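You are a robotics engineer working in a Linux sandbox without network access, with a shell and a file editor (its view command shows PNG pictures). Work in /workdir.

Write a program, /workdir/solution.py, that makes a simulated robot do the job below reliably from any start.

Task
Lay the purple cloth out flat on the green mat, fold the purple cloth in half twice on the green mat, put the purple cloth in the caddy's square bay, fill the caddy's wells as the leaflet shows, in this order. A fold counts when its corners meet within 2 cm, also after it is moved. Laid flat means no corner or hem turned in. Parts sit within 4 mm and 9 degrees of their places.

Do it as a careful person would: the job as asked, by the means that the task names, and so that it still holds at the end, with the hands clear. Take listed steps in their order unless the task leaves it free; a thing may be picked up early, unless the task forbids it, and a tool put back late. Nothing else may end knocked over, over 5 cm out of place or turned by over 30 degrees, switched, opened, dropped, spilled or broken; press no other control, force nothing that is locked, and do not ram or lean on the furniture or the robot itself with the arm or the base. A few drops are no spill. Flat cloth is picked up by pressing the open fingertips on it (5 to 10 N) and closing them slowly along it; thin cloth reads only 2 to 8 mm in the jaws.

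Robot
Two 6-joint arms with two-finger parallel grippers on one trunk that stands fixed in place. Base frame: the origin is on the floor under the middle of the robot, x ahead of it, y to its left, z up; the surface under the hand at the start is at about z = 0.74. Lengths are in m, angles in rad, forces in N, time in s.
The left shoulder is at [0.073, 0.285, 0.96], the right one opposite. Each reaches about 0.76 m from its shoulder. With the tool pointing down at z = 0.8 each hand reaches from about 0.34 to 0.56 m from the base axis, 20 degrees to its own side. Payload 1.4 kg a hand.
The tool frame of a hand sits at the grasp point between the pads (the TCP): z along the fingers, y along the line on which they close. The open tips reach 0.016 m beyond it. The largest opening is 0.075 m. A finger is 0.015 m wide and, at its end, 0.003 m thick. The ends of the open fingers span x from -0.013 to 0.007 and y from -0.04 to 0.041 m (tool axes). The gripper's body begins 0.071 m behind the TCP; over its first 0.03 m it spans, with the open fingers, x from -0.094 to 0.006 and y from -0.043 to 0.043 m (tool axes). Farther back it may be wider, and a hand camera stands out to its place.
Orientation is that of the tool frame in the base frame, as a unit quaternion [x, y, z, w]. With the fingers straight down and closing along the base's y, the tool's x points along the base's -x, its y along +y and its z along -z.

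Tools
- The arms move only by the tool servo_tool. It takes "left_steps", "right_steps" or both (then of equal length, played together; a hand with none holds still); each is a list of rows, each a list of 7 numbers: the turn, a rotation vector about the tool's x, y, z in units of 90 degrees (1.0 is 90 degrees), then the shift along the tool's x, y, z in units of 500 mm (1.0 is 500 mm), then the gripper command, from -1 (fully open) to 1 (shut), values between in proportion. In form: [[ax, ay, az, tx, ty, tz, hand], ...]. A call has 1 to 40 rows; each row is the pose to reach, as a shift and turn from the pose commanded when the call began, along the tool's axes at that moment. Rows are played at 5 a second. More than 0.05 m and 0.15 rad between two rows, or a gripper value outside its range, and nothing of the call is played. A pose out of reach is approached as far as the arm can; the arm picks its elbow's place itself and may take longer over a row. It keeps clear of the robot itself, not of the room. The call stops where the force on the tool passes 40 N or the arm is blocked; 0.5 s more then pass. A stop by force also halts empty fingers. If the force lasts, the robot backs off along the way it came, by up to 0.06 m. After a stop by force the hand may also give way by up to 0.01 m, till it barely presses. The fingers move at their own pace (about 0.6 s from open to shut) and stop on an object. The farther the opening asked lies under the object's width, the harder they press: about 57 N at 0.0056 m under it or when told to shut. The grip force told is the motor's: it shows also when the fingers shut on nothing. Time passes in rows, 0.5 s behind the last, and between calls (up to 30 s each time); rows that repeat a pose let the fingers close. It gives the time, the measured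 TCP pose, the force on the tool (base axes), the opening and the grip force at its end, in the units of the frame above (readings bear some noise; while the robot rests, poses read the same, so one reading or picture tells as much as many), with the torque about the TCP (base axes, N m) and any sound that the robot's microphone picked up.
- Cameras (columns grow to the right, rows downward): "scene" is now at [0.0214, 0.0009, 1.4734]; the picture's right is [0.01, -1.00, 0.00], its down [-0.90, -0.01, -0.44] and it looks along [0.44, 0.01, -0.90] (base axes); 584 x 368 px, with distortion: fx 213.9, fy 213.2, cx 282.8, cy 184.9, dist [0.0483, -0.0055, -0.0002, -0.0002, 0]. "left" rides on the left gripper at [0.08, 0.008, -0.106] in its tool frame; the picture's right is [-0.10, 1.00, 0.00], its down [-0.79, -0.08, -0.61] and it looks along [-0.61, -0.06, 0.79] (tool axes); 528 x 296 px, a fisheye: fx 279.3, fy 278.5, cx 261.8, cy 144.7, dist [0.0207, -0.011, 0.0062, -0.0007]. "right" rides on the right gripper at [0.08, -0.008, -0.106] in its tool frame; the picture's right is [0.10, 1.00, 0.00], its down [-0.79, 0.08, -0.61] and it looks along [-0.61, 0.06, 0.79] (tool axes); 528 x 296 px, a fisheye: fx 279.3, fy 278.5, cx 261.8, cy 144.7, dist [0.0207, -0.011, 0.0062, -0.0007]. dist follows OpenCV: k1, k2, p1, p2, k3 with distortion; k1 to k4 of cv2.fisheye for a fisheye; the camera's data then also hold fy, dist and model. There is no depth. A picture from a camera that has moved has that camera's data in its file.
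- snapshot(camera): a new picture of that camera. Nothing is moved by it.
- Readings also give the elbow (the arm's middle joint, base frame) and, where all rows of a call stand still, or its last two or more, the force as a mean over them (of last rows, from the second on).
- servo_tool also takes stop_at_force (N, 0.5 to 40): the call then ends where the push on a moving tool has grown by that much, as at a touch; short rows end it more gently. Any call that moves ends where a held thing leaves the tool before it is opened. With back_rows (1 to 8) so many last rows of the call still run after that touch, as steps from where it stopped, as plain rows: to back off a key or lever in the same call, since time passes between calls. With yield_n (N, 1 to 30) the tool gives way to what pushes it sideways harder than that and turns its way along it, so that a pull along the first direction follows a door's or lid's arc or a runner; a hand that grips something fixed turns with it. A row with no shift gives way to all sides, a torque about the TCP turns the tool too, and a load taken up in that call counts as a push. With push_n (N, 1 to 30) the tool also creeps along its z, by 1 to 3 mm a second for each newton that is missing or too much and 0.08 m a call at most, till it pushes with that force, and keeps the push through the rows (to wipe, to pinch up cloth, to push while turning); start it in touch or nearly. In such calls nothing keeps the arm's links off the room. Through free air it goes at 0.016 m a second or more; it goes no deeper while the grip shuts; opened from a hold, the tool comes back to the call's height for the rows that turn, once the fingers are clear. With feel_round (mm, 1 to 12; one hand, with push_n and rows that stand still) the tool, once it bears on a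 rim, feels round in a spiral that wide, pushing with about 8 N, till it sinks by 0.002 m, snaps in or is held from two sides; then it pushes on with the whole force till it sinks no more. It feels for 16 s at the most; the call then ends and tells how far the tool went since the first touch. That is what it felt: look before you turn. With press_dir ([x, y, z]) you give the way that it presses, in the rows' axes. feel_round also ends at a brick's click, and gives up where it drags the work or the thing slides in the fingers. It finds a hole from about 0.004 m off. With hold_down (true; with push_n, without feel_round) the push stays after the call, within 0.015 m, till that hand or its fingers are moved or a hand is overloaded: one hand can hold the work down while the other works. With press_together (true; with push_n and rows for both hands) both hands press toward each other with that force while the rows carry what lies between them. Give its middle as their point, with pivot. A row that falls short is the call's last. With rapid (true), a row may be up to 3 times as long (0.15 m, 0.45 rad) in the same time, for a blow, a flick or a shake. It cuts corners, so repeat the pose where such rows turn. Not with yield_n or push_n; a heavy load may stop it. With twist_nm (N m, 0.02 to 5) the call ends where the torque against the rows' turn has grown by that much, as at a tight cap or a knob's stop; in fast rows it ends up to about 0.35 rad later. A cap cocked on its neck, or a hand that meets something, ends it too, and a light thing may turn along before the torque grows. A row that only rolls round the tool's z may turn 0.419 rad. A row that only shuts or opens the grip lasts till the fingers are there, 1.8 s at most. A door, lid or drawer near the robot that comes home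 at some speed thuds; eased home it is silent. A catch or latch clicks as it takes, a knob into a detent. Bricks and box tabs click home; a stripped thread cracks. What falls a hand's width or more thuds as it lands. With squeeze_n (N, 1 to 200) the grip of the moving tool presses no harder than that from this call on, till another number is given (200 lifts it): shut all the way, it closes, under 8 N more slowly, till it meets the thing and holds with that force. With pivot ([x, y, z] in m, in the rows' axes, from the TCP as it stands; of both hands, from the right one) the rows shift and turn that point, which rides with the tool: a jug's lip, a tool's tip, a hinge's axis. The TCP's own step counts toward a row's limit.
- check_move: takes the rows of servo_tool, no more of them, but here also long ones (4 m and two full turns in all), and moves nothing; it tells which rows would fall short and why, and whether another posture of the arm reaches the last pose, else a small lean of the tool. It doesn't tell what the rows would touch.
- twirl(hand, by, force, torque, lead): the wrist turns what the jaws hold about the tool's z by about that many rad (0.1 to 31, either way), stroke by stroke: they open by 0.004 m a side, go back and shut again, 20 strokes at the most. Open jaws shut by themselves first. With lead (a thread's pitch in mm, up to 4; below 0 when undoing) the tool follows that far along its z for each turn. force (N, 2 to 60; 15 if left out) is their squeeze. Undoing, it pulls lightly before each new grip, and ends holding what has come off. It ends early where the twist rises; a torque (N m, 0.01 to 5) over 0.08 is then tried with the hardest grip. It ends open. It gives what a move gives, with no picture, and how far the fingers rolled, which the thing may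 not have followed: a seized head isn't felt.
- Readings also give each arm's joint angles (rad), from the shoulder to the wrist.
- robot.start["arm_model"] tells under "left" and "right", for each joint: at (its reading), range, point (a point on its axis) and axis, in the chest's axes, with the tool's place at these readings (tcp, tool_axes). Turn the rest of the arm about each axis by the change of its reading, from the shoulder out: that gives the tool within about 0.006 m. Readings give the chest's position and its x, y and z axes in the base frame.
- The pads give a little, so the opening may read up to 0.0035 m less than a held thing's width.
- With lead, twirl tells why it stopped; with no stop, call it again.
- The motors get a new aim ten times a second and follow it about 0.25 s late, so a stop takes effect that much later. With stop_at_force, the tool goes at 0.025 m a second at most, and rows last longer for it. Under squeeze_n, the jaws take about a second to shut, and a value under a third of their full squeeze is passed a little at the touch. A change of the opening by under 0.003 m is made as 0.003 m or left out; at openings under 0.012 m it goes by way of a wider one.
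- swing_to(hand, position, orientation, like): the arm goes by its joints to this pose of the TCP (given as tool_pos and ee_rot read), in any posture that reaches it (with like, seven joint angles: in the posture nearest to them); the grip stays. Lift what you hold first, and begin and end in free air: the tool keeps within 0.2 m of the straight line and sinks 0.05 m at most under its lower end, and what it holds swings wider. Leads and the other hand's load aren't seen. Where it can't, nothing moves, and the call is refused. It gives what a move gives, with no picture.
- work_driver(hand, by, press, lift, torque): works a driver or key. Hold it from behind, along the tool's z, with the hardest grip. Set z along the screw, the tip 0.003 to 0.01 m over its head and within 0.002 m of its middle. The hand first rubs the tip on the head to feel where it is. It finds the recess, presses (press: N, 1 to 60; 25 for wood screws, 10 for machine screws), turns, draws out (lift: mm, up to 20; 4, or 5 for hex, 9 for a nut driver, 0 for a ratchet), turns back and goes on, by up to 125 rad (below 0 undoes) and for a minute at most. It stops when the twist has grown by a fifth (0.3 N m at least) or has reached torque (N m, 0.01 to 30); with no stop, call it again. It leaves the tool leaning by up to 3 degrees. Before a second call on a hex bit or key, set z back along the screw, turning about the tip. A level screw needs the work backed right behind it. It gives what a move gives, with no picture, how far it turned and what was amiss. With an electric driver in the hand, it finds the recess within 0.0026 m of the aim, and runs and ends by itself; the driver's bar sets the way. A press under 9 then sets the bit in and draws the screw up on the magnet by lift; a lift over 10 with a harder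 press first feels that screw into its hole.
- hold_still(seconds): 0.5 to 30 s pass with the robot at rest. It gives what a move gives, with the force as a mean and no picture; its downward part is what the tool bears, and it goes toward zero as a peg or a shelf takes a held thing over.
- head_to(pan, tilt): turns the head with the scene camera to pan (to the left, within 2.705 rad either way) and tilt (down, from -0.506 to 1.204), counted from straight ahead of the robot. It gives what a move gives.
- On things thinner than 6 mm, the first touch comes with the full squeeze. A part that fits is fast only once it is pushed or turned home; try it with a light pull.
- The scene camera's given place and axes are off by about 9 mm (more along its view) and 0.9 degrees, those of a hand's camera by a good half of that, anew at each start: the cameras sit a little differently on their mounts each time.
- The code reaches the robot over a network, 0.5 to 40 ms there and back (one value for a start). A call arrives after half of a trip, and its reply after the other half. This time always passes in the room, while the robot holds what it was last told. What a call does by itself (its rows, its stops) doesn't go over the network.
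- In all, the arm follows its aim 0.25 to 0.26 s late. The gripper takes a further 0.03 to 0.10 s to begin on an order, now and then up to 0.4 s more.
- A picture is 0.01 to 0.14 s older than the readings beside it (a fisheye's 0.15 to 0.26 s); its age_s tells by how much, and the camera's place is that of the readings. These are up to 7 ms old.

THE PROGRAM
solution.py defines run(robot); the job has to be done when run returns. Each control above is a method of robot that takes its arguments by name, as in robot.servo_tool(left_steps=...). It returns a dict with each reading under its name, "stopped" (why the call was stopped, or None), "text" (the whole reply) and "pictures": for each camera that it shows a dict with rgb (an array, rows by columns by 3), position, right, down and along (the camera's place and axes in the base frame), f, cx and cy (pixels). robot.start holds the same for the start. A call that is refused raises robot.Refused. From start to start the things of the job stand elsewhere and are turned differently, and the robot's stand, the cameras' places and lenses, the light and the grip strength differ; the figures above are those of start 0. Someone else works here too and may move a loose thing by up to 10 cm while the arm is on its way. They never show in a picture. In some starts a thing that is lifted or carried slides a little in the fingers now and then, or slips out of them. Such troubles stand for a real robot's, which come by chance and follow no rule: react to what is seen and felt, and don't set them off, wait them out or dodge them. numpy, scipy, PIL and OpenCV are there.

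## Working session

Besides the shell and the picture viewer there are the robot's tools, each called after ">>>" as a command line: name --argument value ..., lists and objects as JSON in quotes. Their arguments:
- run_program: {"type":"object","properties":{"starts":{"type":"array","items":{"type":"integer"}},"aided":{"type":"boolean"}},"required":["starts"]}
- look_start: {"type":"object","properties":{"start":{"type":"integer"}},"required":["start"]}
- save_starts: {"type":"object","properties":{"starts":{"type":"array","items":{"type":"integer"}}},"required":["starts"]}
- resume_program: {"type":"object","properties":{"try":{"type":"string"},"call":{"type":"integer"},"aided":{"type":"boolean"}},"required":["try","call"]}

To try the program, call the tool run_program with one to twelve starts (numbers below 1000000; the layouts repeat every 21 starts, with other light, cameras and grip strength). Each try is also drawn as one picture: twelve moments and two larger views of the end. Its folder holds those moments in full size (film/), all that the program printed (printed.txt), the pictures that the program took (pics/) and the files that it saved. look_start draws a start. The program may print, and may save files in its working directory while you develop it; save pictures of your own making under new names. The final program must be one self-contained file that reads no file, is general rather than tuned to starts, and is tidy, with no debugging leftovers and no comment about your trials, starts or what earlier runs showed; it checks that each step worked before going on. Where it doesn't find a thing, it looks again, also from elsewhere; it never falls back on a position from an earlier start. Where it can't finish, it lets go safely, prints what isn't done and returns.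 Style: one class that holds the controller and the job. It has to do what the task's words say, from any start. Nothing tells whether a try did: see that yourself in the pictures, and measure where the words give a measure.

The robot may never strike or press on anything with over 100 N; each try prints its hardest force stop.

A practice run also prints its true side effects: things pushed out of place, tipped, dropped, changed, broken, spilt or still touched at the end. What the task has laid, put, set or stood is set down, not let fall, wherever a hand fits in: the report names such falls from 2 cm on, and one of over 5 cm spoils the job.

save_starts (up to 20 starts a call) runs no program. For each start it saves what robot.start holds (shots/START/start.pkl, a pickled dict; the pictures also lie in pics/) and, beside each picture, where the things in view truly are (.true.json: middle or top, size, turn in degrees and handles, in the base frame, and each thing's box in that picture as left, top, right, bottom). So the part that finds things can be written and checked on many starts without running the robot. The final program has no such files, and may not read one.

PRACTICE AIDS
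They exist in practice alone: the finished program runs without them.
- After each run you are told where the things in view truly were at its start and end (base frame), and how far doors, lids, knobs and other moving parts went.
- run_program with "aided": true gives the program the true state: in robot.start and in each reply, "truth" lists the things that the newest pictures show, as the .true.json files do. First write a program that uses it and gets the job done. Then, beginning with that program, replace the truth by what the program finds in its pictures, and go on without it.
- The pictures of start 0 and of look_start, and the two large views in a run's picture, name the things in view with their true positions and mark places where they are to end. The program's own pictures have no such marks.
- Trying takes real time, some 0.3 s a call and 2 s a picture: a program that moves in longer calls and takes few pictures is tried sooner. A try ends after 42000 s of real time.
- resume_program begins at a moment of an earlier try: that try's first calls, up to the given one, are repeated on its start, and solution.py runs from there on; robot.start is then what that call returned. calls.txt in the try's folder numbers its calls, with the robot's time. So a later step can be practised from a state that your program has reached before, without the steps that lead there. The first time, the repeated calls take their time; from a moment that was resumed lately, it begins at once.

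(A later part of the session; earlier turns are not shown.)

View /workdir/view/a.png

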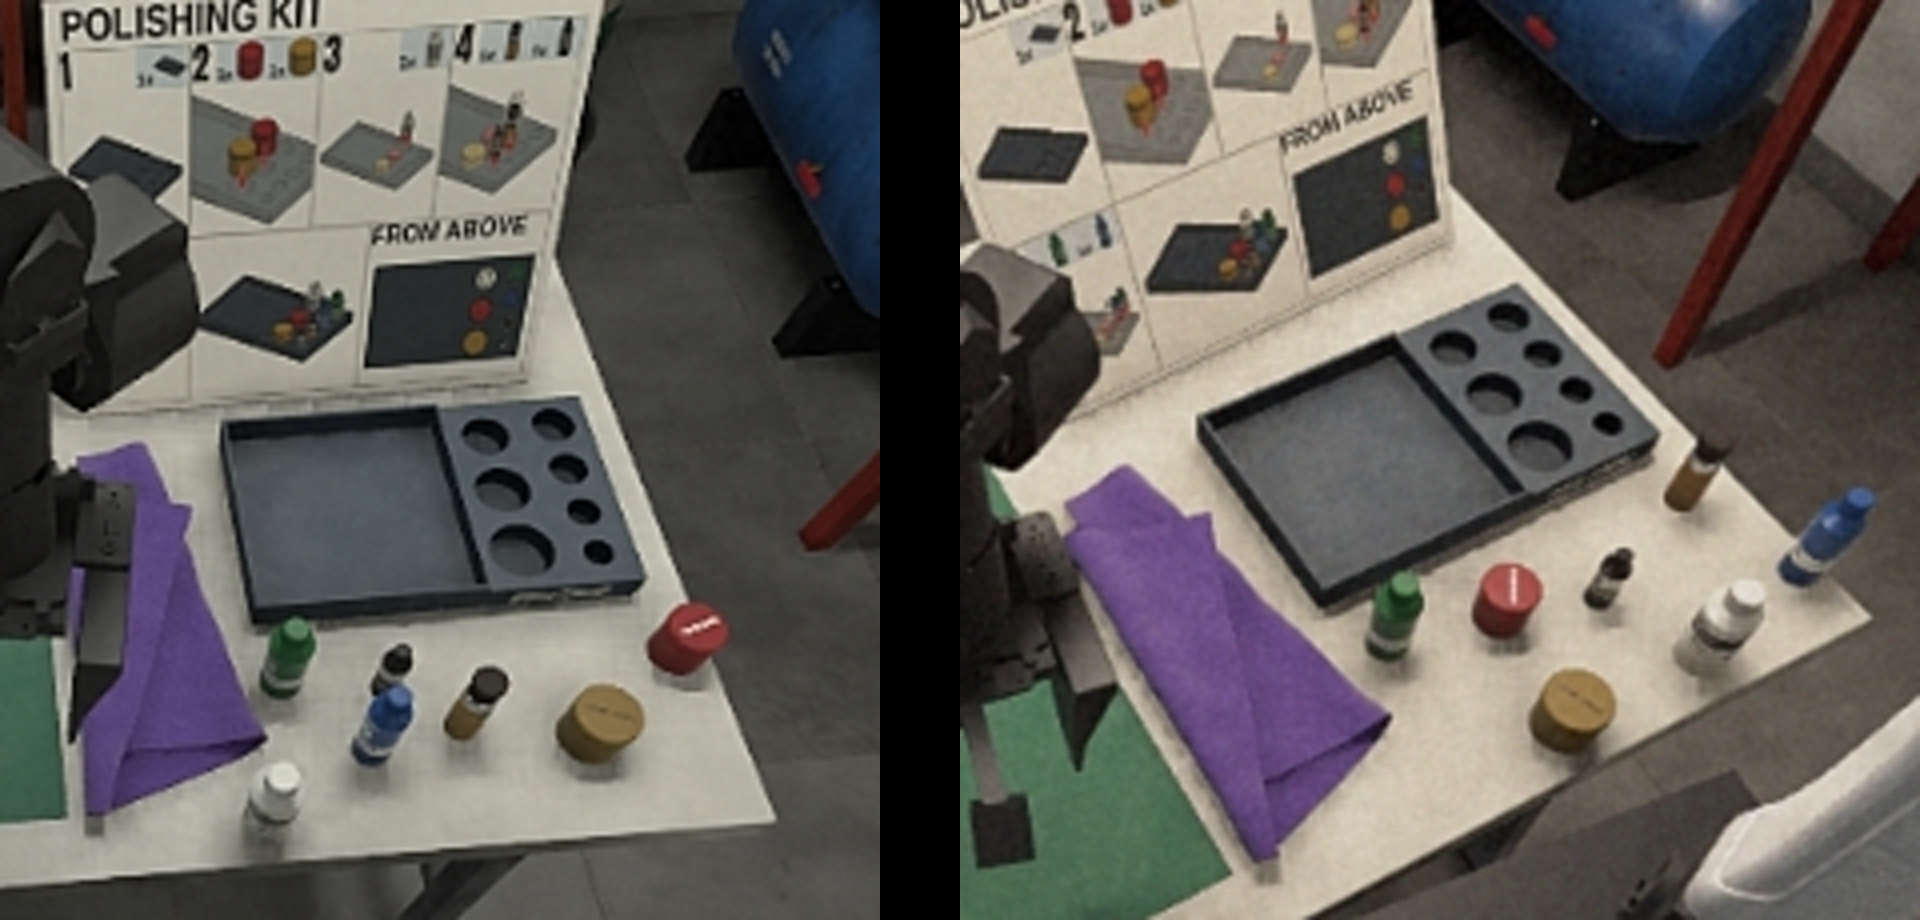

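View /workdir/view/b.png

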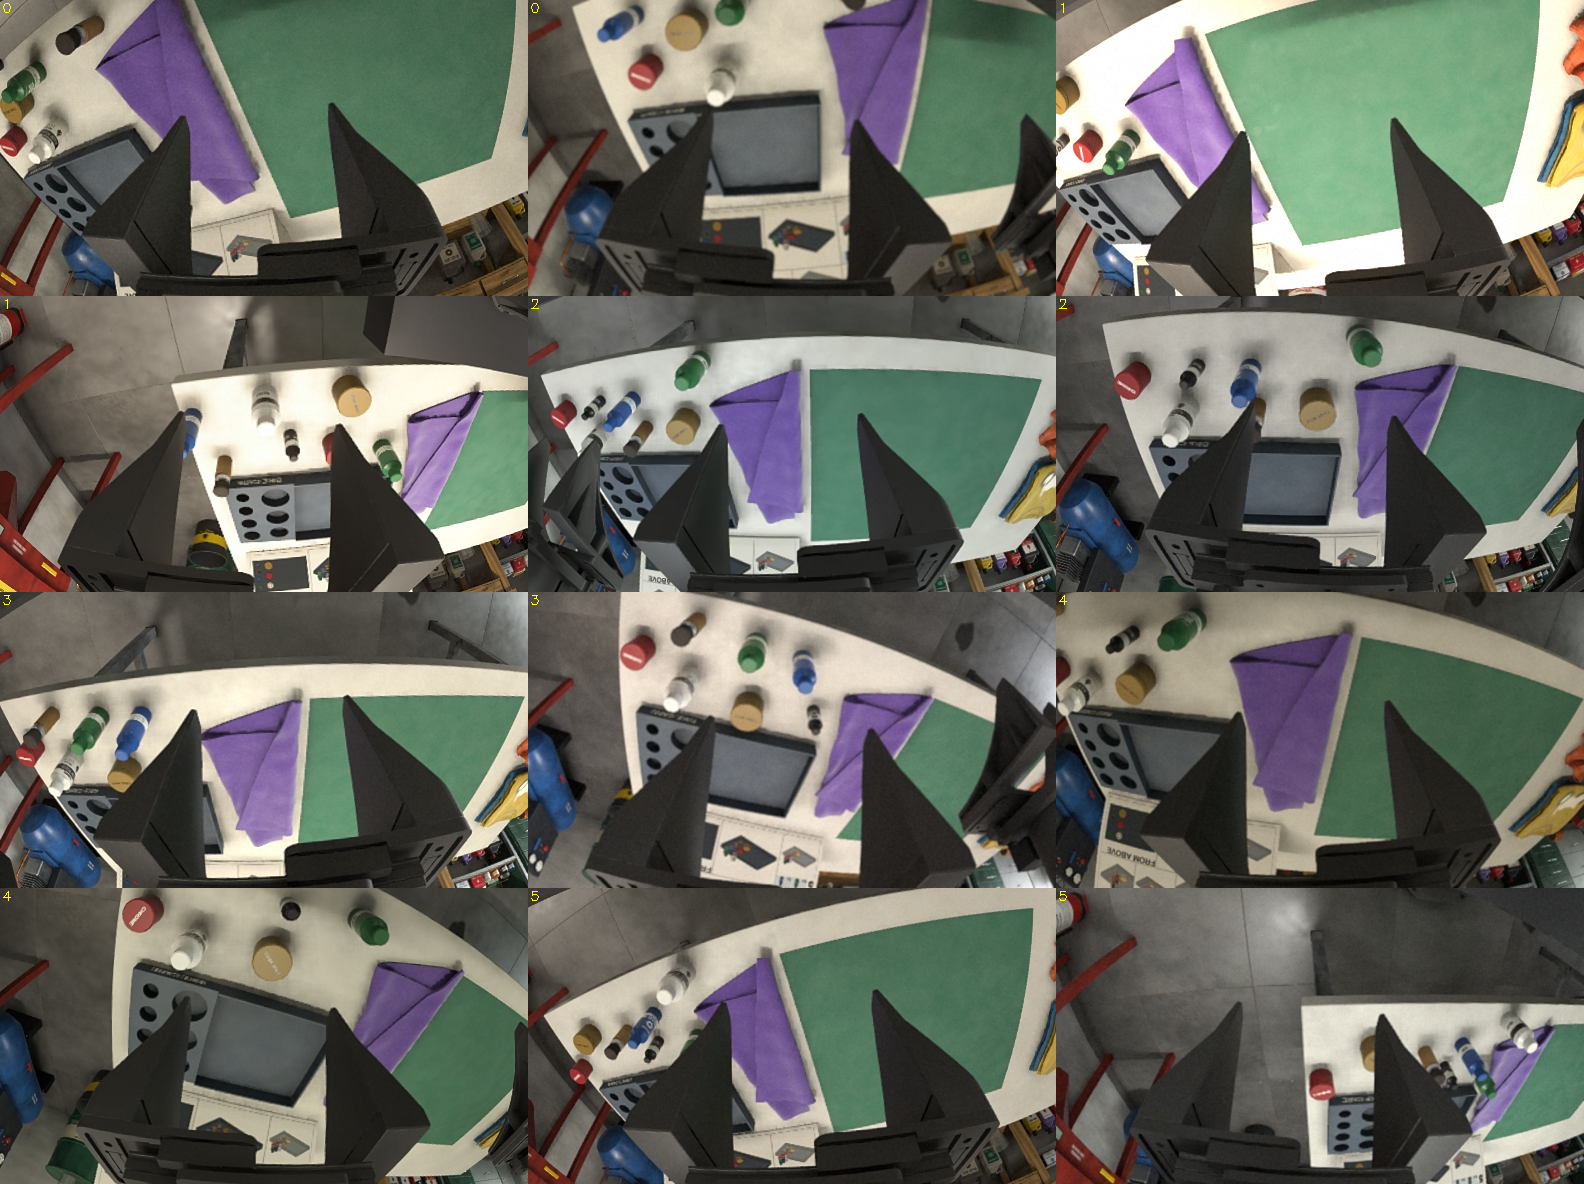

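```bash
cd /workdir; cat > dev/kin0.py <<'E'
import pickle,numpy as np
from scipy.spatial.transform import Rotation as Rot
np.set_printoptions(precision=4,suppress=True,linewidth=160)
def zero(m):
    idx=[0,1,3,4,5,6]
    at=np.array(m['at'])[idx];P=np.array(m['point'])[idx];A=np.array(m['axis'])[idx]
    tcp=np.array(m['tcp']);R=np.array(m['tool_axes']).T
    tgt=np.array([0,0,np.pi/2,np.pi/2,np.pi/2,0])
    for i in range(6):
        r=Rot.from_rotvec(A[i]/np.linalg.norm(A[i])*(tgt[i]-at[i])).as_matrix()
        for j in range(i+1,6):
            P[j]=P[i]+r@(P[j]-P[i]);A[j]=r@A[j]
        tcp=P[i]+r@(tcp-P[i]);R=r@R
    return P,A,tcp,R
for s in [0,1,7]:
    st=pickle.load(open(f'shots/{s}/start.pkl','rb'))
    for h in ['left','right']:
        P,A,t,R=zero(st['arm_model'][h]);print(s,h);print(np.c_[P,A]);print(t);print(R)
E
python3 dev/kin0.py; python3 - <<'E'
import pickle
for s in range(20):
    st=pickle.load(open(f'/workdir/shots/{s}/start.pkl','rb'))
    p=st['pictures']
    print(s,st['left_tool_pos'],st['right_tool_pos'],st['head pan, tilt'],st['chest position'],[(p[c]['f'],p[c]['cx'],p[c]['cy'],p[c]['rgb'].shape[:2]) for c in p])
E
```

```text
0 left
[[ 0.06    0.3    -0.0409  0.      0.     -1.    ]
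 [ 0.0799  0.3     0.     -0.      1.      0.    ]
 [ 0.08    0.2999  0.264  -0.      1.      0.    ]
 [ 0.325   0.2999  0.324  -0.      1.      0.    ]
 [ 0.3645  0.3     0.25    1.     -0.0001  0.    ]
 [ 0.325   0.2999  0.2147 -0.     -0.      1.    ]]
[0.2811 0.3    0.0837]
[[-1.      0.0001  0.    ]
 [ 0.      1.      0.    ]
 [ 0.      0.0001 -1.    ]]
0 right
[[ 0.06   -0.3    -0.0409  0.      0.      1.    ]
 [ 0.08   -0.3    -0.     -0.0001  1.      0.    ]
 [ 0.08   -0.3     0.264  -0.0001  1.      0.    ]
 [ 0.325  -0.2999  0.324  -0.0001  1.      0.    ]
 [ 0.3645 -0.3     0.25   -1.     -0.0001 -0.    ]
 [ 0.3251 -0.3     0.2147  0.0001 -0.     -1.    ]]
[ 0.281  -0.3     0.0837]
[[-1.      0.      0.0001]
 [ 0.      1.     -0.    ]
 [-0.0001 -0.     -1.    ]]
1 left
[[ 0.06    0.3    -0.0409  0.      0.     -1.    ]
 [ 0.08    0.2999 -0.      0.      1.      0.    ]
 [ 0.08    0.2999  0.2641  0.      1.     -0.    ]
 [ 0.325   0.2999  0.3239  0.      1.      0.    ]
 [ 0.3644  0.3     0.25    1.     -0.0001 -0.0001]
 [ 0.325   0.3     0.2147  0.0001 -0.0001  1.    ]]
[0.2809 0.3    0.0837]
[[-1.     -0.     -0.0001]
 [ 0.0001  1.0001  0.0001]
 [ 0.0002  0.0001 -1.    ]]
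1 right
[[ 0.06   -0.3    -0.0409  0.      0.      1.    ]
 [ 0.08   -0.3     0.      0.      1.      0.    ]
 [ 0.08   -0.2999  0.264   0.      1.      0.    ]
 [ 0.3251 -0.3     0.324   0.      1.      0.    ]
 [ 0.3646 -0.3     0.25   -1.      0.     -0.0001]
 [ 0.325  -0.3     0.2147 -0.      0.0001 -1.    ]]
[ 0.281  -0.3     0.0837]
[[-1.      0.0001 -0.    ]
 [ 0.0001  1.      0.0001]
 [ 0.      0.0001 -1.    ]]
7 left
[[ 0.06    0.3    -0.0409  0.      0.     -1.    ]
 [ 0.08    0.2999  0.      0.0001  1.0001  0.    ]
 [ 0.08    0.3     0.264   0.0001  1.0001 -0.    ]
 [ 0.3251  0.2999  0.324   0.0001  1.0001 -0.    ]
 [ 0.3646  0.3     0.25    1.     -0.0001 -0.0001]
 [ 0.3251  0.3     0.2147 -0.     -0.0001  1.    ]]
[0.2811 0.3    0.0837]
[[-1.      0.      0.    ]
 [ 0.0001  1.      0.0001]
 [ 0.0001  0.     -1.    ]]
7 right
[[ 0.06   -0.3    -0.0409  0.      0.      1.    ]
 [ 0.08   -0.2999 -0.      0.0001  1.      0.    ]
 [ 0.08   -0.3     0.264   0.0001  1.     -0.    ]
 [ 0.325  -0.2999  0.324   0.0001  1.     -0.    ]
 [ 0.3645 -0.3     0.25   -1.      0.0001  0.0001]
 [ 0.325  -0.3     0.2147 -0.0001  0.0001 -1.    ]]
[ 0.281  -0.3     0.0837]
[[-1.      0.0001 -0.0001]
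 [ 0.0001  1.      0.0001]
 [ 0.0001  0.     -1.    ]]
0 [0.2747, -0.0062, 0.961] [0.2877, -0.2693, 1.0028] [0.012, 1.119] [0.0, 0.0, 0.9597] [(213.9, 282.8, 184.9, (368, 584)), (279.3, 261.8, 144.7, (296, 528)), (279.3, 261.8, 144.7, (296, 528))]
1 [0.2698, -0.0391, 0.9624] [0.1574, -0.5488, 1.0007] [-0.4, 1.115] [-0.0, -0.0, 0.9599] [(278.8, 282.8, 184.9, (368, 584)), (279.3, 261.8, 144.7, (296, 528)), (279.3, 261.8, 144.7, (296, 528))]
2 [0.2645, 0.0601, 1.0042] [0.2963, -0.1529, 0.9756] [-0.079, 0.951] [-0.0, -0.0001, 0.9599] [(226.2, 282.8, 184.9, (368, 584)), (279.3, 261.8, 144.7, (296, 528)), (279.3, 261.8, 144.7, (296, 528))]
3 [0.2659, 0.0585, 0.9604] [0.298, -0.1488, 1.0255] [0.101, 1.009] [0.0001, 0.0, 0.96] [(251.4, 282.8, 184.9, (368, 584)), (279.3, 261.8, 144.7, (296, 528)), (279.3, 261.8, 144.7, (296, 528))]
4 [0.3084, 0.1255, 0.9597] [0.2995, -0.1467, 0.9889] [0.035, 1.035] [0.0001, -0.0001, 0.9599] [(284.9, 282.8, 184.9, (368, 584)), (279.3, 261.8, 144.7, (296, 528)), (279.3, 261.8, 144.7, (296, 528))]
5 [0.2598, 0.0783, 1.0133] [0.2497, -0.4815, 0.9787] [0.138, 1.115] [-0.0, 0.0002, 0.9601] [(267.8, 282.8, 184.9, (368, 584)), (279.3, 261.8, 144.7, (296, 528)), (279.3, 261.8, 144.7, (296, 528))]
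6 [0.2716, -0.0211, 0.9614] [0.2616, -0.2943, 0.9584] [-0.391, 1.105] [0.0001, 0.0001, 0.9602] [(274.6, 282.8, 184.9, (368, 584)), (279.3, 261.8, 144.7, (296, 528)), (279.3, 261.8, 144.7, (296, 528))]
7 [0.3041, 0.1432, 1.0161] [0.3435, -0.1929, 0.9587] [0.192, 1.025] [-0.0001, 0.0, 0.96] [(242.9, 282.8, 184.9, (368, 584)), (279.3, 261.8, 144.7, (296, 528)), (279.3, 261.8, 144.7, (296, 528))]
8 [0.3039, 0.1412, 0.9595] [0.3044, -0.1389, 1.0193] [-0.052, 1.011] [-0.0, 0.0, 0.96] [(223.1, 282.8, 184.9, (368, 584)), (279.3, 261.8, 144.7, (296, 528)), (279.3, 261.8, 144.7, (296, 528))]
9 [0.355, 0.1789, 0.96] [0.2582, -0.4717, 0.9574] [0.194, 1.145] [-0.0, -0.0002, 0.96] [(216.0, 282.8, 184.9, (368, 584)), (279.3, 261.8, 144.7, (296, 528)), (279.3, 261.8, 144.7, (296, 528))]
10 [0.312, 0.1143, 0.9596] [0.3432, -0.1969, 0.9593] [0.244, 1.012] [0.0001, 0.0001, 0.9602] [(248.3, 282.8, 184.9, (368, 584)), (279.3, 261.8, 144.7, (296, 528)), (279.3, 261.8, 144.7, (296, 528))]
11 [0.2741, 0.0022, 0.961] [0.1862, -0.629, 0.959] [-0.351, 0.965] [0.0, 0.0001, 0.96] [(243.4, 282.8, 184.9, (368, 584)), (279.3, 261.8, 144.7, (296, 528)), (279.3, 261.8, 144.7, (296, 528))]
12 [0.2695, -0.035, 0.9622] [0.1868, -0.6233, 0.9601] [-0.356, 1.093] [0.0004, 0.0, 0.9603] [(288.8, 282.8, 184.9, (368, 584)), (279.3, 261.8, 144.7, (296, 528)), (279.3, 261.8, 144.7, (296, 528))]
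13 [0.2713, -0.0157, 0.9617] [0.1584, -0.5382, 1.0172] [-0.419, 1.068] [0.0, -0.0, 0.96] [(246.7, 282.8, 184.9, (368, 584)), (279.3, 261.8, 144.7, (296, 528)), (279.3, 261.8, 144.7, (296, 528))]
14 [0.3044, 0.1337, 0.9593] [0.2957, -0.1537, 1.0089] [0.192, 1.014] [-0.0, 0.0, 0.96] [(233.8, 282.8, 184.9, (368, 584)), (279.3, 261.8, 144.7, (296, 528)), (279.3, 261.8, 144.7, (296, 528))]
15 [0.3135, 0.1047, 0.9602] [0.3081, -0.1274, 0.9593] [0.113, 1.0] [-0.0001, 0.0001, 0.96] [(217.4, 282.8, 184.9, (368, 584)), (279.3, 261.8, 144.7, (296, 528)), (279.3, 261.8, 144.7, (296, 528))]
16 [0.2709, -0.0244, 0.9626] [0.1896, -0.6273, 0.9597] [-0.321, 1.056] [-0.0001, 0.0, 0.9598] [(259.7, 282.8, 184.9, (368, 584)), (279.3, 261.8, 144.7, (296, 528)), (279.3, 261.8, 144.7, (296, 528))]
17 [0.3042, 0.1393, 0.9589] [0.2607, -0.4623, 1.001] [-0.01, 0.944] [0.0, -0.0001, 0.9602] [(225.9, 282.8, 184.9, (368, 584)), (279.3, 261.8, 144.7, (296, 528)), (279.3, 261.8, 144.7, (296, 528))]
18 [0.2704, -0.0245, 0.9615] [0.2835, -0.3039, 0.9931] [-0.234, 1.114] [0.0001, 0.0001, 0.9602] [(275.1, 282.8, 184.9, (368, 584)), (279.3, 261.8, 144.7, (296, 528)), (279.3, 261.8, 144.7, (296, 528))]
19 [0.3138, 0.1085, 0.9846] [0.2617, -0.4684, 0.958] [0.028, 1.014] [-0.0001, -0.0001, 0.9599] [(228.2, 282.8, 184.9, (368, 584)), (279.3, 261.8, 144.7, (296, 528)), (279.3, 261.8, 144.7, (296, 528))]
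```

>>> save_starts --starts '[20,21,22,23,24,25,26,27,28,29,30,31,32,33,34,35,36,37,38,39]'

```text
shots/20: start.pkl, pics/000_scene.true.json, pics/000_right.true.json, pics/000_left.true.json
shots/21: start.pkl, pics/000_scene.true.json, pics/000_right.true.json, pics/000_left.true.json
shots/22: start.pkl, pics/000_scene.true.json, pics/000_right.true.json, pics/000_left.true.json
shots/23: start.pkl, pics/000_scene.true.json, pics/000_right.true.json, pics/000_left.true.json
shots/24: start.pkl, pics/000_scene.true.json, pics/000_right.true.json, pics/000_left.true.json
shots/25: start.pkl, pics/000_scene.true.json, pics/000_right.true.json, pics/000_left.true.json
shots/26: start.pkl, pics/000_scene.true.json, pics/000_right.true.json, pics/000_left.true.json
shots/27: start.pkl, pics/000_scene.true.json, pics/000_right.true.json, pics/000_left.true.json
shots/28: start.pkl, pics/000_scene.true.json, pics/000_right.true.json, pics/000_left.true.json
shots/29: start.pkl, pics/000_scene.true.json, pics/000_right.true.json, pics/000_left.true.json
shots/30: start.pkl, pics/000_scene.true.json, pics/000_right.true.json, pics/000_left.true.json
shots/31: start.pkl, pics/000_scene.true.json, pics/000_right.true.json, pics/000_left.true.json
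shots/32: start.pkl, pics/000_scene.true.json, pics/000_right.true.json, pics/000_left.true.json
shots/33: start.pkl, pics/000_scene.true.json, pics/000_right.true.json, pics/000_left.true.json
shots/34: start.pkl, pics/000_scene.true.json, pics/000_right.true.json, pics/000_left.true.json
shots/35: start.pkl, pics/000_scene.true.json, pics/000_right.true.json, pics/000_left.true.json
shots/36: start.pkl, pics/000_scene.true.json, pics/000_right.true.json, pics/000_left.true.json
shots/37: start.pkl, pics/000_scene.true.json, pics/000_right.true.json, pics/000_left.true.json
shots/38: start.pkl, pics/000_scene.true.json, pics/000_right.true.json, pics/000_left.true.json
shots/39: start.pkl, pics/000_scene.true.json, pics/000_right.true.json, pics/000_left.true.json
```

```bash
cd /workdir; python3 - <<'E'
import json,numpy as np
for s in range(40):
    t={x['name']:x for x in json.load(open(f'/workdir/shots/{s}/pics/000_scene.true.json'))['things']}
    m=t['green mat'];a=np.radians(m['yaw']+90);R=np.array([[np.cos(a),-np.sin(a)],[np.sin(a),np.cos(a)]])
    b=np.array(t["caddy's square bay"]['top'][:2])
    W=[b+R@np.array(w) for w in [(0,0),(-.06,-.129),(0,-.129),(.06,-.129),(-.062,-.186),(-.025,-.186),(.018,-.186),(.066,-.186)]]
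    r=[np.linalg.norm(w-[.06,-.3]) for w in W]
    names=['wax tin','chrome paste tin','alloy polish bottle','touch-up paint bottle','spoke brush','visor spray bottle','saddle soap bottle']
    rp=[np.linalg.norm(np.array(t[n]['centre'][:2])-[.06,-.3]) if n in t else 0 for n in names]
    c=t['purple cloth']['own_corners']
    print(s,m['top'][:2],m['yaw']+90,np.round(r,2),np.round(rp,2),'A R/L %.2f %.2f B %.2f %.2f'%(np.linalg.norm(np.array(c[0][:2])-[.06,-.3]),np.linalg.norm(np.array(c[0][:2])-[.06,.3]),np.linalg.norm(np.array(c[1][:2])-[.06,-.3]),np.linalg.norm(np.array(c[1][:2])-[.06,.3])), t['purple cloth']['lies_open'])
E
```

```text
0 [0.376, 0.191] 13.0 [0.46 0.44 0.49 0.55 0.47 0.5  0.54 0.58] [0.27 0.36 0.32 0.22 0.21 0.3  0.22] A R/L 0.47 0.62 B 0.25 0.43 0.43
1 [0.443, 0.087] 6.0 [0.47 0.47 0.53 0.58 0.51 0.54 0.57 0.61] [0.24 0.33 0.32 0.35 0.46 0.43 0.32] A R/L 0.46 0.72 B 0.22 0.52 0.43
2 [0.548, 0.301] 1.0 [0.54 0.47 0.53 0.59 0.47 0.51 0.55 0.6 ] [0.39 0.33 0.37 0.3  0.37 0.31 0.33] A R/L 0.59 0.64 B 0.44 0.36 0.43
3 [0.633, 0.309] -7.0 [0.56 0.47 0.53 0.59 0.46 0.5  0.54 0.59] [0.41 0.32 0.36 0.45 0.27 0.36 0.32] A R/L 0.63 0.67 B 0.50 0.38 0.43
4 [0.604, 0.336] -14.0 [0.49 0.37 0.43 0.49 0.35 0.39 0.43 0.48] [0.33 0.24 0.28 0.29 0.15 0.17 0.36] A R/L 0.58 0.59 B 0.52 0.30 0.43
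5 [0.483, 0.324] 13.0 [0.58 0.53 0.59 0.65 0.54 0.57 0.62 0.66] [0.38 0.47 0.35 0.42 0.38 0.37 0.45] A R/L 0.61 0.62 B 0.42 0.37 0.43
6 [0.465, 0.076] -2.0 [0.43 0.42 0.47 0.53 0.45 0.48 0.52 0.56] [0.26 0.38 0.37 0.18 0.18 0.3  0.34] A R/L 0.43 0.72 B 0.22 0.49 0.43
7 [0.442, 0.375] 13.0 [0.56 0.5  0.56 0.62 0.5  0.54 0.58 0.63] [0.41 0.44 0.41 0.32 0.34 0.36 0.34] A R/L 0.61 0.56 B 0.44 0.31 0.43
8 [0.495, 0.394] -3.0 [0.49 0.38 0.44 0.5  0.37 0.41 0.45 0.5 ] [0.3  0.42 0.33 0.21 0.28 0.31 0.21] A R/L 0.57 0.52 B 0.50 0.24 0.43
9 [0.335, 0.351] 32.0 [0.61 0.58 0.64 0.7  0.6  0.64 0.67 0.72] [0.43 0.48 0.43 0.5  0.36 0.43 0.37] A R/L 0.62 0.54 B 0.38 0.35 0.43
10 [0.548, 0.356] -3.0 [0.52 0.43 0.49 0.55 0.42 0.46 0.5  0.55] [0.31 0.29 0.35 0.3  0.36 0.35 0.44] A R/L 0.60 0.59 B 0.49 0.30 0.43
11 [0.549, 0.085] 7.0 [0.58 0.57 0.63 0.68 0.6  0.63 0.67 0.71] [0.4  0.41 0.52 0.51 0.48 0.47 0.34] A R/L 0.57 0.79 B 0.31 0.57 0.43
12 [0.481, 0.069] -1.0 [0.46 0.45 0.5  0.55 0.48 0.51 0.54 0.59] [0.32 0.42 0.29 0.36 0.2  0.36 0.25] A R/L 0.46 0.74 B 0.23 0.51 0.43
13 [0.499, 0.062] 8.0 [0.54 0.55 0.6  0.65 0.58 0.61 0.65 0.69] [0.37 0.5  0.29 0.45 0.38 0.44 0.38] A R/L 0.51 0.76 B 0.24 0.56 0.42
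14 [0.557, 0.338] 1.0 [0.56 0.48 0.54 0.6  0.48 0.51 0.56 0.61] [0.42 0.39 0.39 0.29 0.39 0.3  0.37] A R/L 0.62 0.63 B 0.47 0.35 0.43
15 [0.606, 0.336] -7.0 [0.54 0.44 0.5  0.56 0.43 0.47 0.51 0.56] [0.3  0.34 0.34 0.27 0.39 0.26 0.37] A R/L 0.62 0.63 B 0.51 0.34 0.43
16 [0.507, 0.113] 7.0 [0.54 0.53 0.58 0.64 0.56 0.59 0.62 0.67] [0.44 0.35 0.27 0.41 0.38 0.49 0.32] A R/L 0.53 0.75 B 0.29 0.52 0.43
17 [0.574, 0.376] -7.0 [0.53 0.42 0.48 0.53 0.4  0.44 0.48 0.53] [0.42 0.26 0.34 0.3  0.33 0.32 0.36] A R/L 0.61 0.58 B 0.52 0.29 0.43
18 [0.439, 0.117] 5.0 [0.45 0.44 0.49 0.55 0.47 0.5  0.54 0.58] [0.28 0.33 0.28 0.32 0.37 0.36 0.18] A R/L 0.45 0.69 B 0.23 0.48 0.43
19 [0.352, 0.326] 35.0 [0.64 0.63 0.68 0.74 0.65 0.68 0.72 0.76] [0.51 0.51 0.45 0.4  0.47 0.52 0.43] A R/L 0.64 0.57 B 0.38 0.39 0.43
20 [0.511, 0.104] 11.0 [0.57 0.57 0.62 0.68 0.6  0.63 0.67 0.71] [0.45 0.48 0.41 0.4  0.52 0.41 0.3 ] A R/L 0.56 0.77 B 0.30 0.55 0.43
21 [0.376, 0.191] 13.0 [0.46 0.44 0.49 0.55 0.47 0.5  0.54 0.58] [0.27 0.36 0.32 0.22 0.21 0.3  0.22] A R/L 0.47 0.62 B 0.25 0.43 0.43
22 [0.443, 0.087] 6.0 [0.47 0.47 0.53 0.58 0.51 0.54 0.57 0.61] [0.24 0.33 0.32 0.35 0.46 0.43 0.32] A R/L 0.46 0.72 B 0.22 0.52 0.43
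23 [0.548, 0.301] 1.0 [0.54 0.47 0.53 0.59 0.47 0.51 0.55 0.6 ] [0.39 0.33 0.37 0.3  0.37 0.31 0.33] A R/L 0.59 0.64 B 0.44 0.36 0.43
24 [0.633, 0.309] -7.0 [0.56 0.47 0.53 0.59 0.46 0.5  0.54 0.59] [0.41 0.32 0.36 0.45 0.27 0.36 0.32] A R/L 0.63 0.67 B 0.50 0.38 0.43
25 [0.604, 0.336] -14.0 [0.49 0.37 0.43 0.49 0.35 0.39 0.43 0.48] [0.33 0.24 0.28 0.29 0.15 0.17 0.36] A R/L 0.58 0.59 B 0.52 0.30 0.43
26 [0.483, 0.324] 13.0 [0.58 0.53 0.59 0.65 0.54 0.57 0.62 0.66] [0.37 0.47 0.35 0.42 0.38 0.37 0.45] A R/L 0.61 0.62 B 0.42 0.37 0.43
27 [0.465, 0.076] -2.0 [0.43 0.42 0.47 0.53 0.45 0.48 0.52 0.56] [0.26 0.38 0.37 0.18 0.18 0.3  0.34] A R/L 0.43 0.72 B 0.22 0.49 0.43
28 [0.442, 0.375] 13.0 [0.56 0.5  0.56 0.62 0.5  0.54 0.58 0.63] [0.41 0.44 0.41 0.32 0.34 0.36 0.34] A R/L 0.61 0.56 B 0.44 0.31 0.43
29 [0.495, 0.394] -3.0 [0.49 0.38 0.44 0.5  0.37 0.41 0.45 0.5 ] [0.3  0.42 0.33 0.21 0.28 0.31 0.21] A R/L 0.57 0.52 B 0.50 0.24 0.43
30 [0.335, 0.351] 32.0 [0.61 0.58 0.64 0.7  0.6  0.64 0.67 0.72] [0.43 0.48 0.43 0.5  0.36 0.43 0.37] A R/L 0.62 0.54 B 0.38 0.35 0.43
31 [0.547, 0.356] -3.0 [0.52 0.43 0.49 0.55 0.42 0.46 0.5  0.55] [0.31 0.29 0.35 0.3  0.37 0.35 0.44] A R/L 0.60 0.59 B 0.49 0.30 0.43
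32 [0.549, 0.085] 7.0 [0.58 0.57 0.63 0.68 0.6  0.63 0.67 0.71] [0.4  0.41 0.52 0.51 0.48 0.47 0.34] A R/L 0.57 0.79 B 0.31 0.57 0.43
33 [0.481, 0.069] -1.0 [0.46 0.45 0.5  0.55 0.48 0.51 0.54 0.59] [0.32 0.42 0.29 0.36 0.2  0.36 0.25] A R/L 0.46 0.74 B 0.23 0.51 0.43
34 [0.499, 0.062] 8.0 [0.54 0.55 0.6  0.65 0.58 0.61 0.65 0.69] [0.37 0.5  0.29 0.45 0.38 0.44 0.38] A R/L 0.51 0.76 B 0.24 0.56 0.42
35 [0.557, 0.338] 1.0 [0.56 0.48 0.54 0.6  0.48 0.51 0.56 0.61] [0.42 0.39 0.39 0.29 0.39 0.3  0.37] A R/L 0.62 0.63 B 0.47 0.35 0.43
36 [0.606, 0.336] -7.0 [0.54 0.44 0.5  0.56 0.43 0.47 0.51 0.56] [0.3  0.34 0.34 0.27 0.39 0.26 0.37] A R/L 0.62 0.63 B 0.51 0.34 0.43
37 [0.507, 0.113] 7.0 [0.54 0.53 0.58 0.64 0.56 0.59 0.62 0.67] [0.44 0.35 0.27 0.41 0.38 0.49 0.32] A R/L 0.53 0.75 B 0.29 0.52 0.43
38 [0.574, 0.376] -7.0 [0.53 0.42 0.48 0.53 0.4  0.44 0.48 0.53] [0.42 0.26 0.34 0.3  0.33 0.32 0.36] A R/L 0.61 0.58 B 0.52 0.29 0.43
39 [0.439, 0.117] 5.0 [0.45 0.44 0.49 0.55 0.47 0.5  0.54 0.58] [0.28 0.33 0.28 0.32 0.37 0.36 0.18] A R/L 0.45 0.69 B 0.23 0.48 0.43
```

```bash
cd /workdir; cat > dev/base.py <<'E'
import time, pickle, json, os
import numpy as np, cv2
from scipy.spatial.transform import Rotation as Rot
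from scipy.optimize import least_squares
np.set_printoptions(precision=4,suppress=True,linewidth=170)
SIDE={'left':1,'right':-1}
def rv(v): return Rot.from_rotvec(v).as_matrix()
def Rz(a): return rv([0,0,a])
def Ry(a): return rv([0,a,0])
def Rx(a): return rv([a,0,0])
DOWN=np.diag([-1.,1,-1])
def base_of(h): return np.array([.06,.3*SIDE[h],.96])
def tool_R(head,lean=0,roll=0):
    return Rz(head)@Ry(-lean)@Rz(roll)@DOWN
def bearing(h,p): 
    d=np.array(p[:2])-base_of(h)[:2]; return np.arctan2(d[1],d[0])
class Ctl:
    def __init__(s,robot):
        s.r=robot; s.last=robot.start; s.cmd={}; s.grip={'left':-1.,'right':-1.}; s.n=0; s.log=[]
        for h in SIDE: s.cmd[h]=s.pose(h)
    def pose(s,h,r=None):
        r=r or s.last
        return np.array(r[h+'_tool_pos']),Rot.from_quat(r[h+'_ee_rot']).as_matrix()
    def swing(s,h,p,R,**k):
        s.last=s.r.swing_to(hand=h,position=list(map(float,p)),orientation=Rot.from_matrix(R).as_quat().tolist(),**k)
        s.cmd[h]=(np.array(p,float),R); return s.last
    def rows(s,h,path):
        p0,R0=s.cmd[h]
        return [list(Rot.from_matrix(R0.T@R).as_rotvec()/(np.pi/2))+list(R0.T@(p-p0)/.5)+[g] for p,R,g in path]
    def line(s,h,p,R,g,n,start=None):
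        p0,R0=start or s.cmd[h]; w=Rot.from_matrix(R0.T@R).as_rotvec()
        return [(p0+(p-p0)*k/n,R0@rv(w*k/n),g) for k in range(1,n+1)]
    def move(s,goals,step=.04,hold=0,n=None,**k):
        G={}
        for h,(p,R,g) in goals.items():
            p0,R0=s.cmd[h]; G[h]=(p0 if p is None else np.array(p,float),R0 if R is None else R,s.grip[h] if g is None else g)
        n=n or max(1,*[int(np.ceil(max(np.linalg.norm(G[h][0]-s.cmd[h][0])/step,Rot.from_matrix(s.cmd[h][1].T@G[h][1]).magnitude()/.13))) for h in G])
        paths={h:s.line(h,*G[h],n)+[G[h]]*hold for h in G}
        return s.play(paths,**k)
    def play(s,paths,**k):
        N=len(next(iter(paths.values())))
        for i in range(0,N,40):
            a={h+'_steps':[[float(x) for x in r] for r in s.rows(h,P[i:i+40])] for h,P in paths.items()}
            s.last=s.r.servo_tool(**a,**k)
            for h,P in paths.items():
                p,R,g=P[i:i+40][-1]; s.cmd[h]=(p,R); s.grip[h]=g
            if s.last['stopped']: break
        return s.last
    def err(s,h):
        p,R=s.pose(h); pc,Rc=s.cmd[h]
        return (p-pc)*1000,np.degrees(Rot.from_matrix(R@Rc.T).as_rotvec())
    def snap(s,cam,tag=''):
        r=s.r.snapshot(camera=cam)
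        s.log.append(dict(tag=tag,cam=cam,pic=r['pictures'][cam],read={k:v for k,v in {**s.last,**r}.items() if k!='pictures'},cmd=dict(s.cmd)))
        return r['pictures'][cam]
    def save(s): pickle.dump(s.log,open('log.pkl','wb'))
E
cat > dev/e1.py <<'E'
def run(robot):
    c=Ctl(robot)
    print(os.getcwd(),os.listdir('.'),os.path.exists('/workdir/dev'),[m for m in dir(robot) if m[0]!='_'])
    print(robot.start.get('truth'))
    t=time.time()
    r=c.move({'right':(c.cmd['right'][0]+[0,0,.05],None,None)})
    print(time.time()-t,r.keys(),list(r.get('pictures',{})));print(r['text']);print(c.err('right'))
    t=time.time()
    r=c.swing('left',[.2,.55,1.0],tool_R(1.0));print(time.time()-t,r['text']);print(c.err('left'))
    r=c.swing('right',[.2,-.55,1.0],tool_R(-1.0));print(r['text']);print(c.err('right'))
    t=time.time()
    r=robot.snapshot(camera='scene');print(time.time()-t,r.keys(),r['text'])
    c.snap('scene')
    r=robot.head_to(pan=-.3,tilt=.8);print(r['text'])
    c.snap('scene')
    T={x['name']:x for x in robot.start['truth']['things']} if isinstance(robot.start['truth'],dict) else {x['name']:x for x in robot.start['truth']}
    bay=np.array(T["caddy's square bay"]['top']);yaw=np.radians(T['green mat']['yaw']+90)
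    W=lambda x,y,z: bay*[1,1,0]+Rz(yaw)@[x,y,z]
    for (p,R) in [(W(-.1,-.05,.95),tool_R(yaw,.3)),(W(0.,-.05,.92),tool_R(yaw,.6)),(W(0.03,.05,.9),tool_R(yaw,.6)),(W(0.03,-.12,.9),tool_R(yaw,.6)),(W(-.05,-.13,.88),tool_R(yaw,0)),(W(-.1,-.13,.9),tool_R(yaw,-.3)),(W(-.2,-.1,.9),tool_R(yaw,-.3)),(W(-.2,.2,.9),tool_R(yaw,-.3)),(W(-.2,.2,.82),tool_R(yaw,0)),(W(-.05,.2,.85),tool_R(yaw,0))]:
        t=time.time()
        r=c.move({'right':(p,R,None)});print(time.time()-t,r['t'],r['stopped'],c.err('right'),r['right_force'],r['right_joint angles'])
        c.snap('right')
    c.snap('scene')
    r=c.move({'right':(None,None,1.)},hold=3);c.snap('right');print(r['text'])
    c.save()
E
cat dev/base.py dev/e1.py > solution.py
```

```text
(no output)
```

>>> run_program --starts '[0]' --aided true

```text
start 0: the program ran to its end; ended at 22 s after 30 calls; force stops 0; side effects: none; picture: runs/004_start0/film.png
truly, at the start (base frame, m): purple cloth middle [0.394, -0.103, 0.749], its own corners [[0.497, -0.137, 0.762], [0.211, -0.103, 0.766], [0.267, -0.099, 0.748], [0.549, -0.03, 0.743]], 43% lying open; green mat top [0.376, 0.191, 0.741], turned -77.0 degrees; caddy's square bay top [0.517, -0.268, 0.745], turned -77.0 degrees; wax tin middle [0.316, -0.39, 0.76], turned 96.0 degrees; chrome paste tin middle [0.383, -0.455, 0.76], turned -109.0 degrees; alloy polish bottle middle [0.378, -0.337, 0.782], turned -143.0 degrees; touch-up paint bottle middle [0.245, -0.412, 0.77], turned -130.0 degrees; visor spray bottle middle [0.303, -0.475, 0.785], turned 6.0 degrees; saddle soap bottle middle [0.279, -0.329, 0.78], turned 141.0 degrees; spoke brush middle [0.241, -0.201, 0.777], turned -31.0 degrees; caddy middle [0.531, -0.327, 0.755],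 turned -77.0 degrees
truly, at the end (base frame, m): purple cloth middle [0.394, -0.103, 0.749], its own corners [[0.497, -0.137, 0.762], [0.211, -0.103, 0.766], [0.267, -0.099, 0.748], [0.549, -0.03, 0.743]], 43% lying open; green mat top [0.376, 0.191, 0.741], turned -77.0 degrees; caddy's square bay top [0.517, -0.268, 0.745], turned -77.0 degrees; wax tin middle [0.316, -0.39, 0.76], turned 96.0 degrees; chrome paste tin middle [0.383, -0.455, 0.76], turned -109.0 degrees; alloy polish bottle middle [0.378, -0.337, 0.782], turned -143.0 degrees; touch-up paint bottle middle [0.245, -0.412, 0.77], turned -130.0 degrees; visor spray bottle middle [0.303, -0.475, 0.785], turned 6.0 degrees; saddle soap bottle middle [0.279, -0.329, 0.78], turned 141.0 degrees; spoke brush middle [0.241, -0.201, 0.777], turned -31.0 degrees; orange t-shirt middle [0.146, 0.535, 0.778], its own corners (two of the hem, then the upper outer ends) [[0.075, 0.517, 0.741], [0.141, 0.547, 0.741], [0.22, 0.455, 0.741], [0.078, 0.604, 0.741]], the middle of its top edge [0.225, 0.543, 0.747], 19% lying open; folded yellow t-shirt middle [0.369, 0.599, 0.771], turned -75.0 degrees; folded blue t-shirt middle [0.382, 0.594, 0.75], turned -78.0 degrees; polishing kit leaflet middle [0.756, -0.178, 0.873], turned -73.0 degrees; caddy middle [0.531, -0.327, 0.755], turned -77.0 degrees
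157, -0.6145])) [-4.5, 0.3, -0.5] [-0.112, 0.278, 0.0, 1.607, 0.981, 1.484, -0.316]
1.5967583656311035 9.5 None (array([ 2.6524, -0.0815,  6.9   ]), array([-0.6256, -0.7046, -0.2389])) [-2.0, 0.5, 0.3] [-0.068, 0.41, 0.0, 1.611, 0.527, 1.415, -0.248]
1.6591172218322754 10.6 None (array([-3.8835, -0.367 ,  3.6   ]), array([ 0.0776, -0.0396,  0.3632])) [-1.4, -0.1, 0.7] [0.175, 0.459, 0.0, 1.634, 0.447, 1.538, -0.047]
2.288010358810425 12.2 None (array([-0.7252,  1.1759,  4.2   ]), array([-0.2271, -0.4047, -0.4689])) [-5.0, 1.6, -0.7] [-0.192, 0.63, 0.0, 1.36, 0.585, 1.346, -0.347]
2.244157552719116 13.8 None (array([-0.6251,  3.3157,  3.1   ]), array([ 0.4063, -0.5303, -0.2564])) [-5.6, 0.4, -0.2] [-0.194, 0.953, 0.0, 0.815, 1.367, 1.562, -0.417]
1.4311506748199463 14.8 None (array([27.7934,  9.0632, -8.9   ]), array([  2.4257, -10.3365,  -0.1239])) [-6.6, 1.6, -1.0] [-0.195, 1.012, 0.0, 0.7, 1.536, 1.616, -0.419]
1.7781338691711426 15.9 None (array([ 32.2789,   8.7272, -33.2   ]), array([ 2.6389, -9.509 , -0.4139])) [3.3, -0.6, 0.4] [-0.229, 0.564, 0.0, 1.583, 1.112, 1.62, -0.449]
3.013692855834961 18.1 None (array([ 28.1642,   6.7162, -30.6   ]), array([  2.2933, -10.5767,   0.3649])) [-2.0, -1.0, -0.7] [0.586, 0.473, 0.0, 1.709, 1.066, 1.534, 0.353]
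1.010666847229004 19.2 None (array([ 41.1642,   8.8162, -30.2   ]), array([ 2.2046, -9.2162,  0.2512])) [2.3, 0.6, 0.8] [0.618, 0.443, 0.0, 2.077, 0.469, 1.634, 0.382]
1.937981367111206 20.6 None (array([31.1087,  6.2735, -0.3   ]), array([  2.1065, -10.3819,  -0.3187])) [-6.0, -3.1, -0.8] [0.506, 0.78, 0.0, 1.246, 0.941, 1.628, 0.281]
t: 22.4
left_tool_pos: [0.2024, 0.5544, 0.9977]
left_ee_rot: [-0.481, 0.877, 0.004, -0.001]
left_force: [0.6, 1.9, 0.7]
left_mean force: [1.2, 1.53, 0.9]
left_wrist_torque: [0.07, 0.01, 0.03]
left_gripper_width: 0.0749
left_finger_force: 0.1
left_joint angles: [-1.049, 0.244, 0.0, 1.48, 1.415, 1.58, -0.045]
left_elbow: [0.1019, 0.373, 1.2158]
right_tool_pos: [0.4542, -0.0777, 0.8499]
right_ee_rot: [-0.112, 0.989, 0.009, 0.092]
right_force: [-2.8, -0.4, -0.2]
right_mean force: [-2.3, -0.99, 0.14]
right_wrist_torque: [-0.03, -0.01, -0.02]
right_gripper_width: 0.0
right_finger_force: 43.5
right_joint angles: [0.506, 0.778, 0.0, 1.246, 0.941, 1.625, 0.276]
right_elbow: [0.2399, -0.2, 1.148]
right joints allow a turn about the tool's z of: [1.745, -2.443]
chest position: [0.0, 0.0, 0.9597]
chest axes: [[1.0, 0.0, 0.0], [0.0, 1.0, 0.0], [0.0, 0.0, 1.0]]
head pan, tilt: [-0.3, 0.801]
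```

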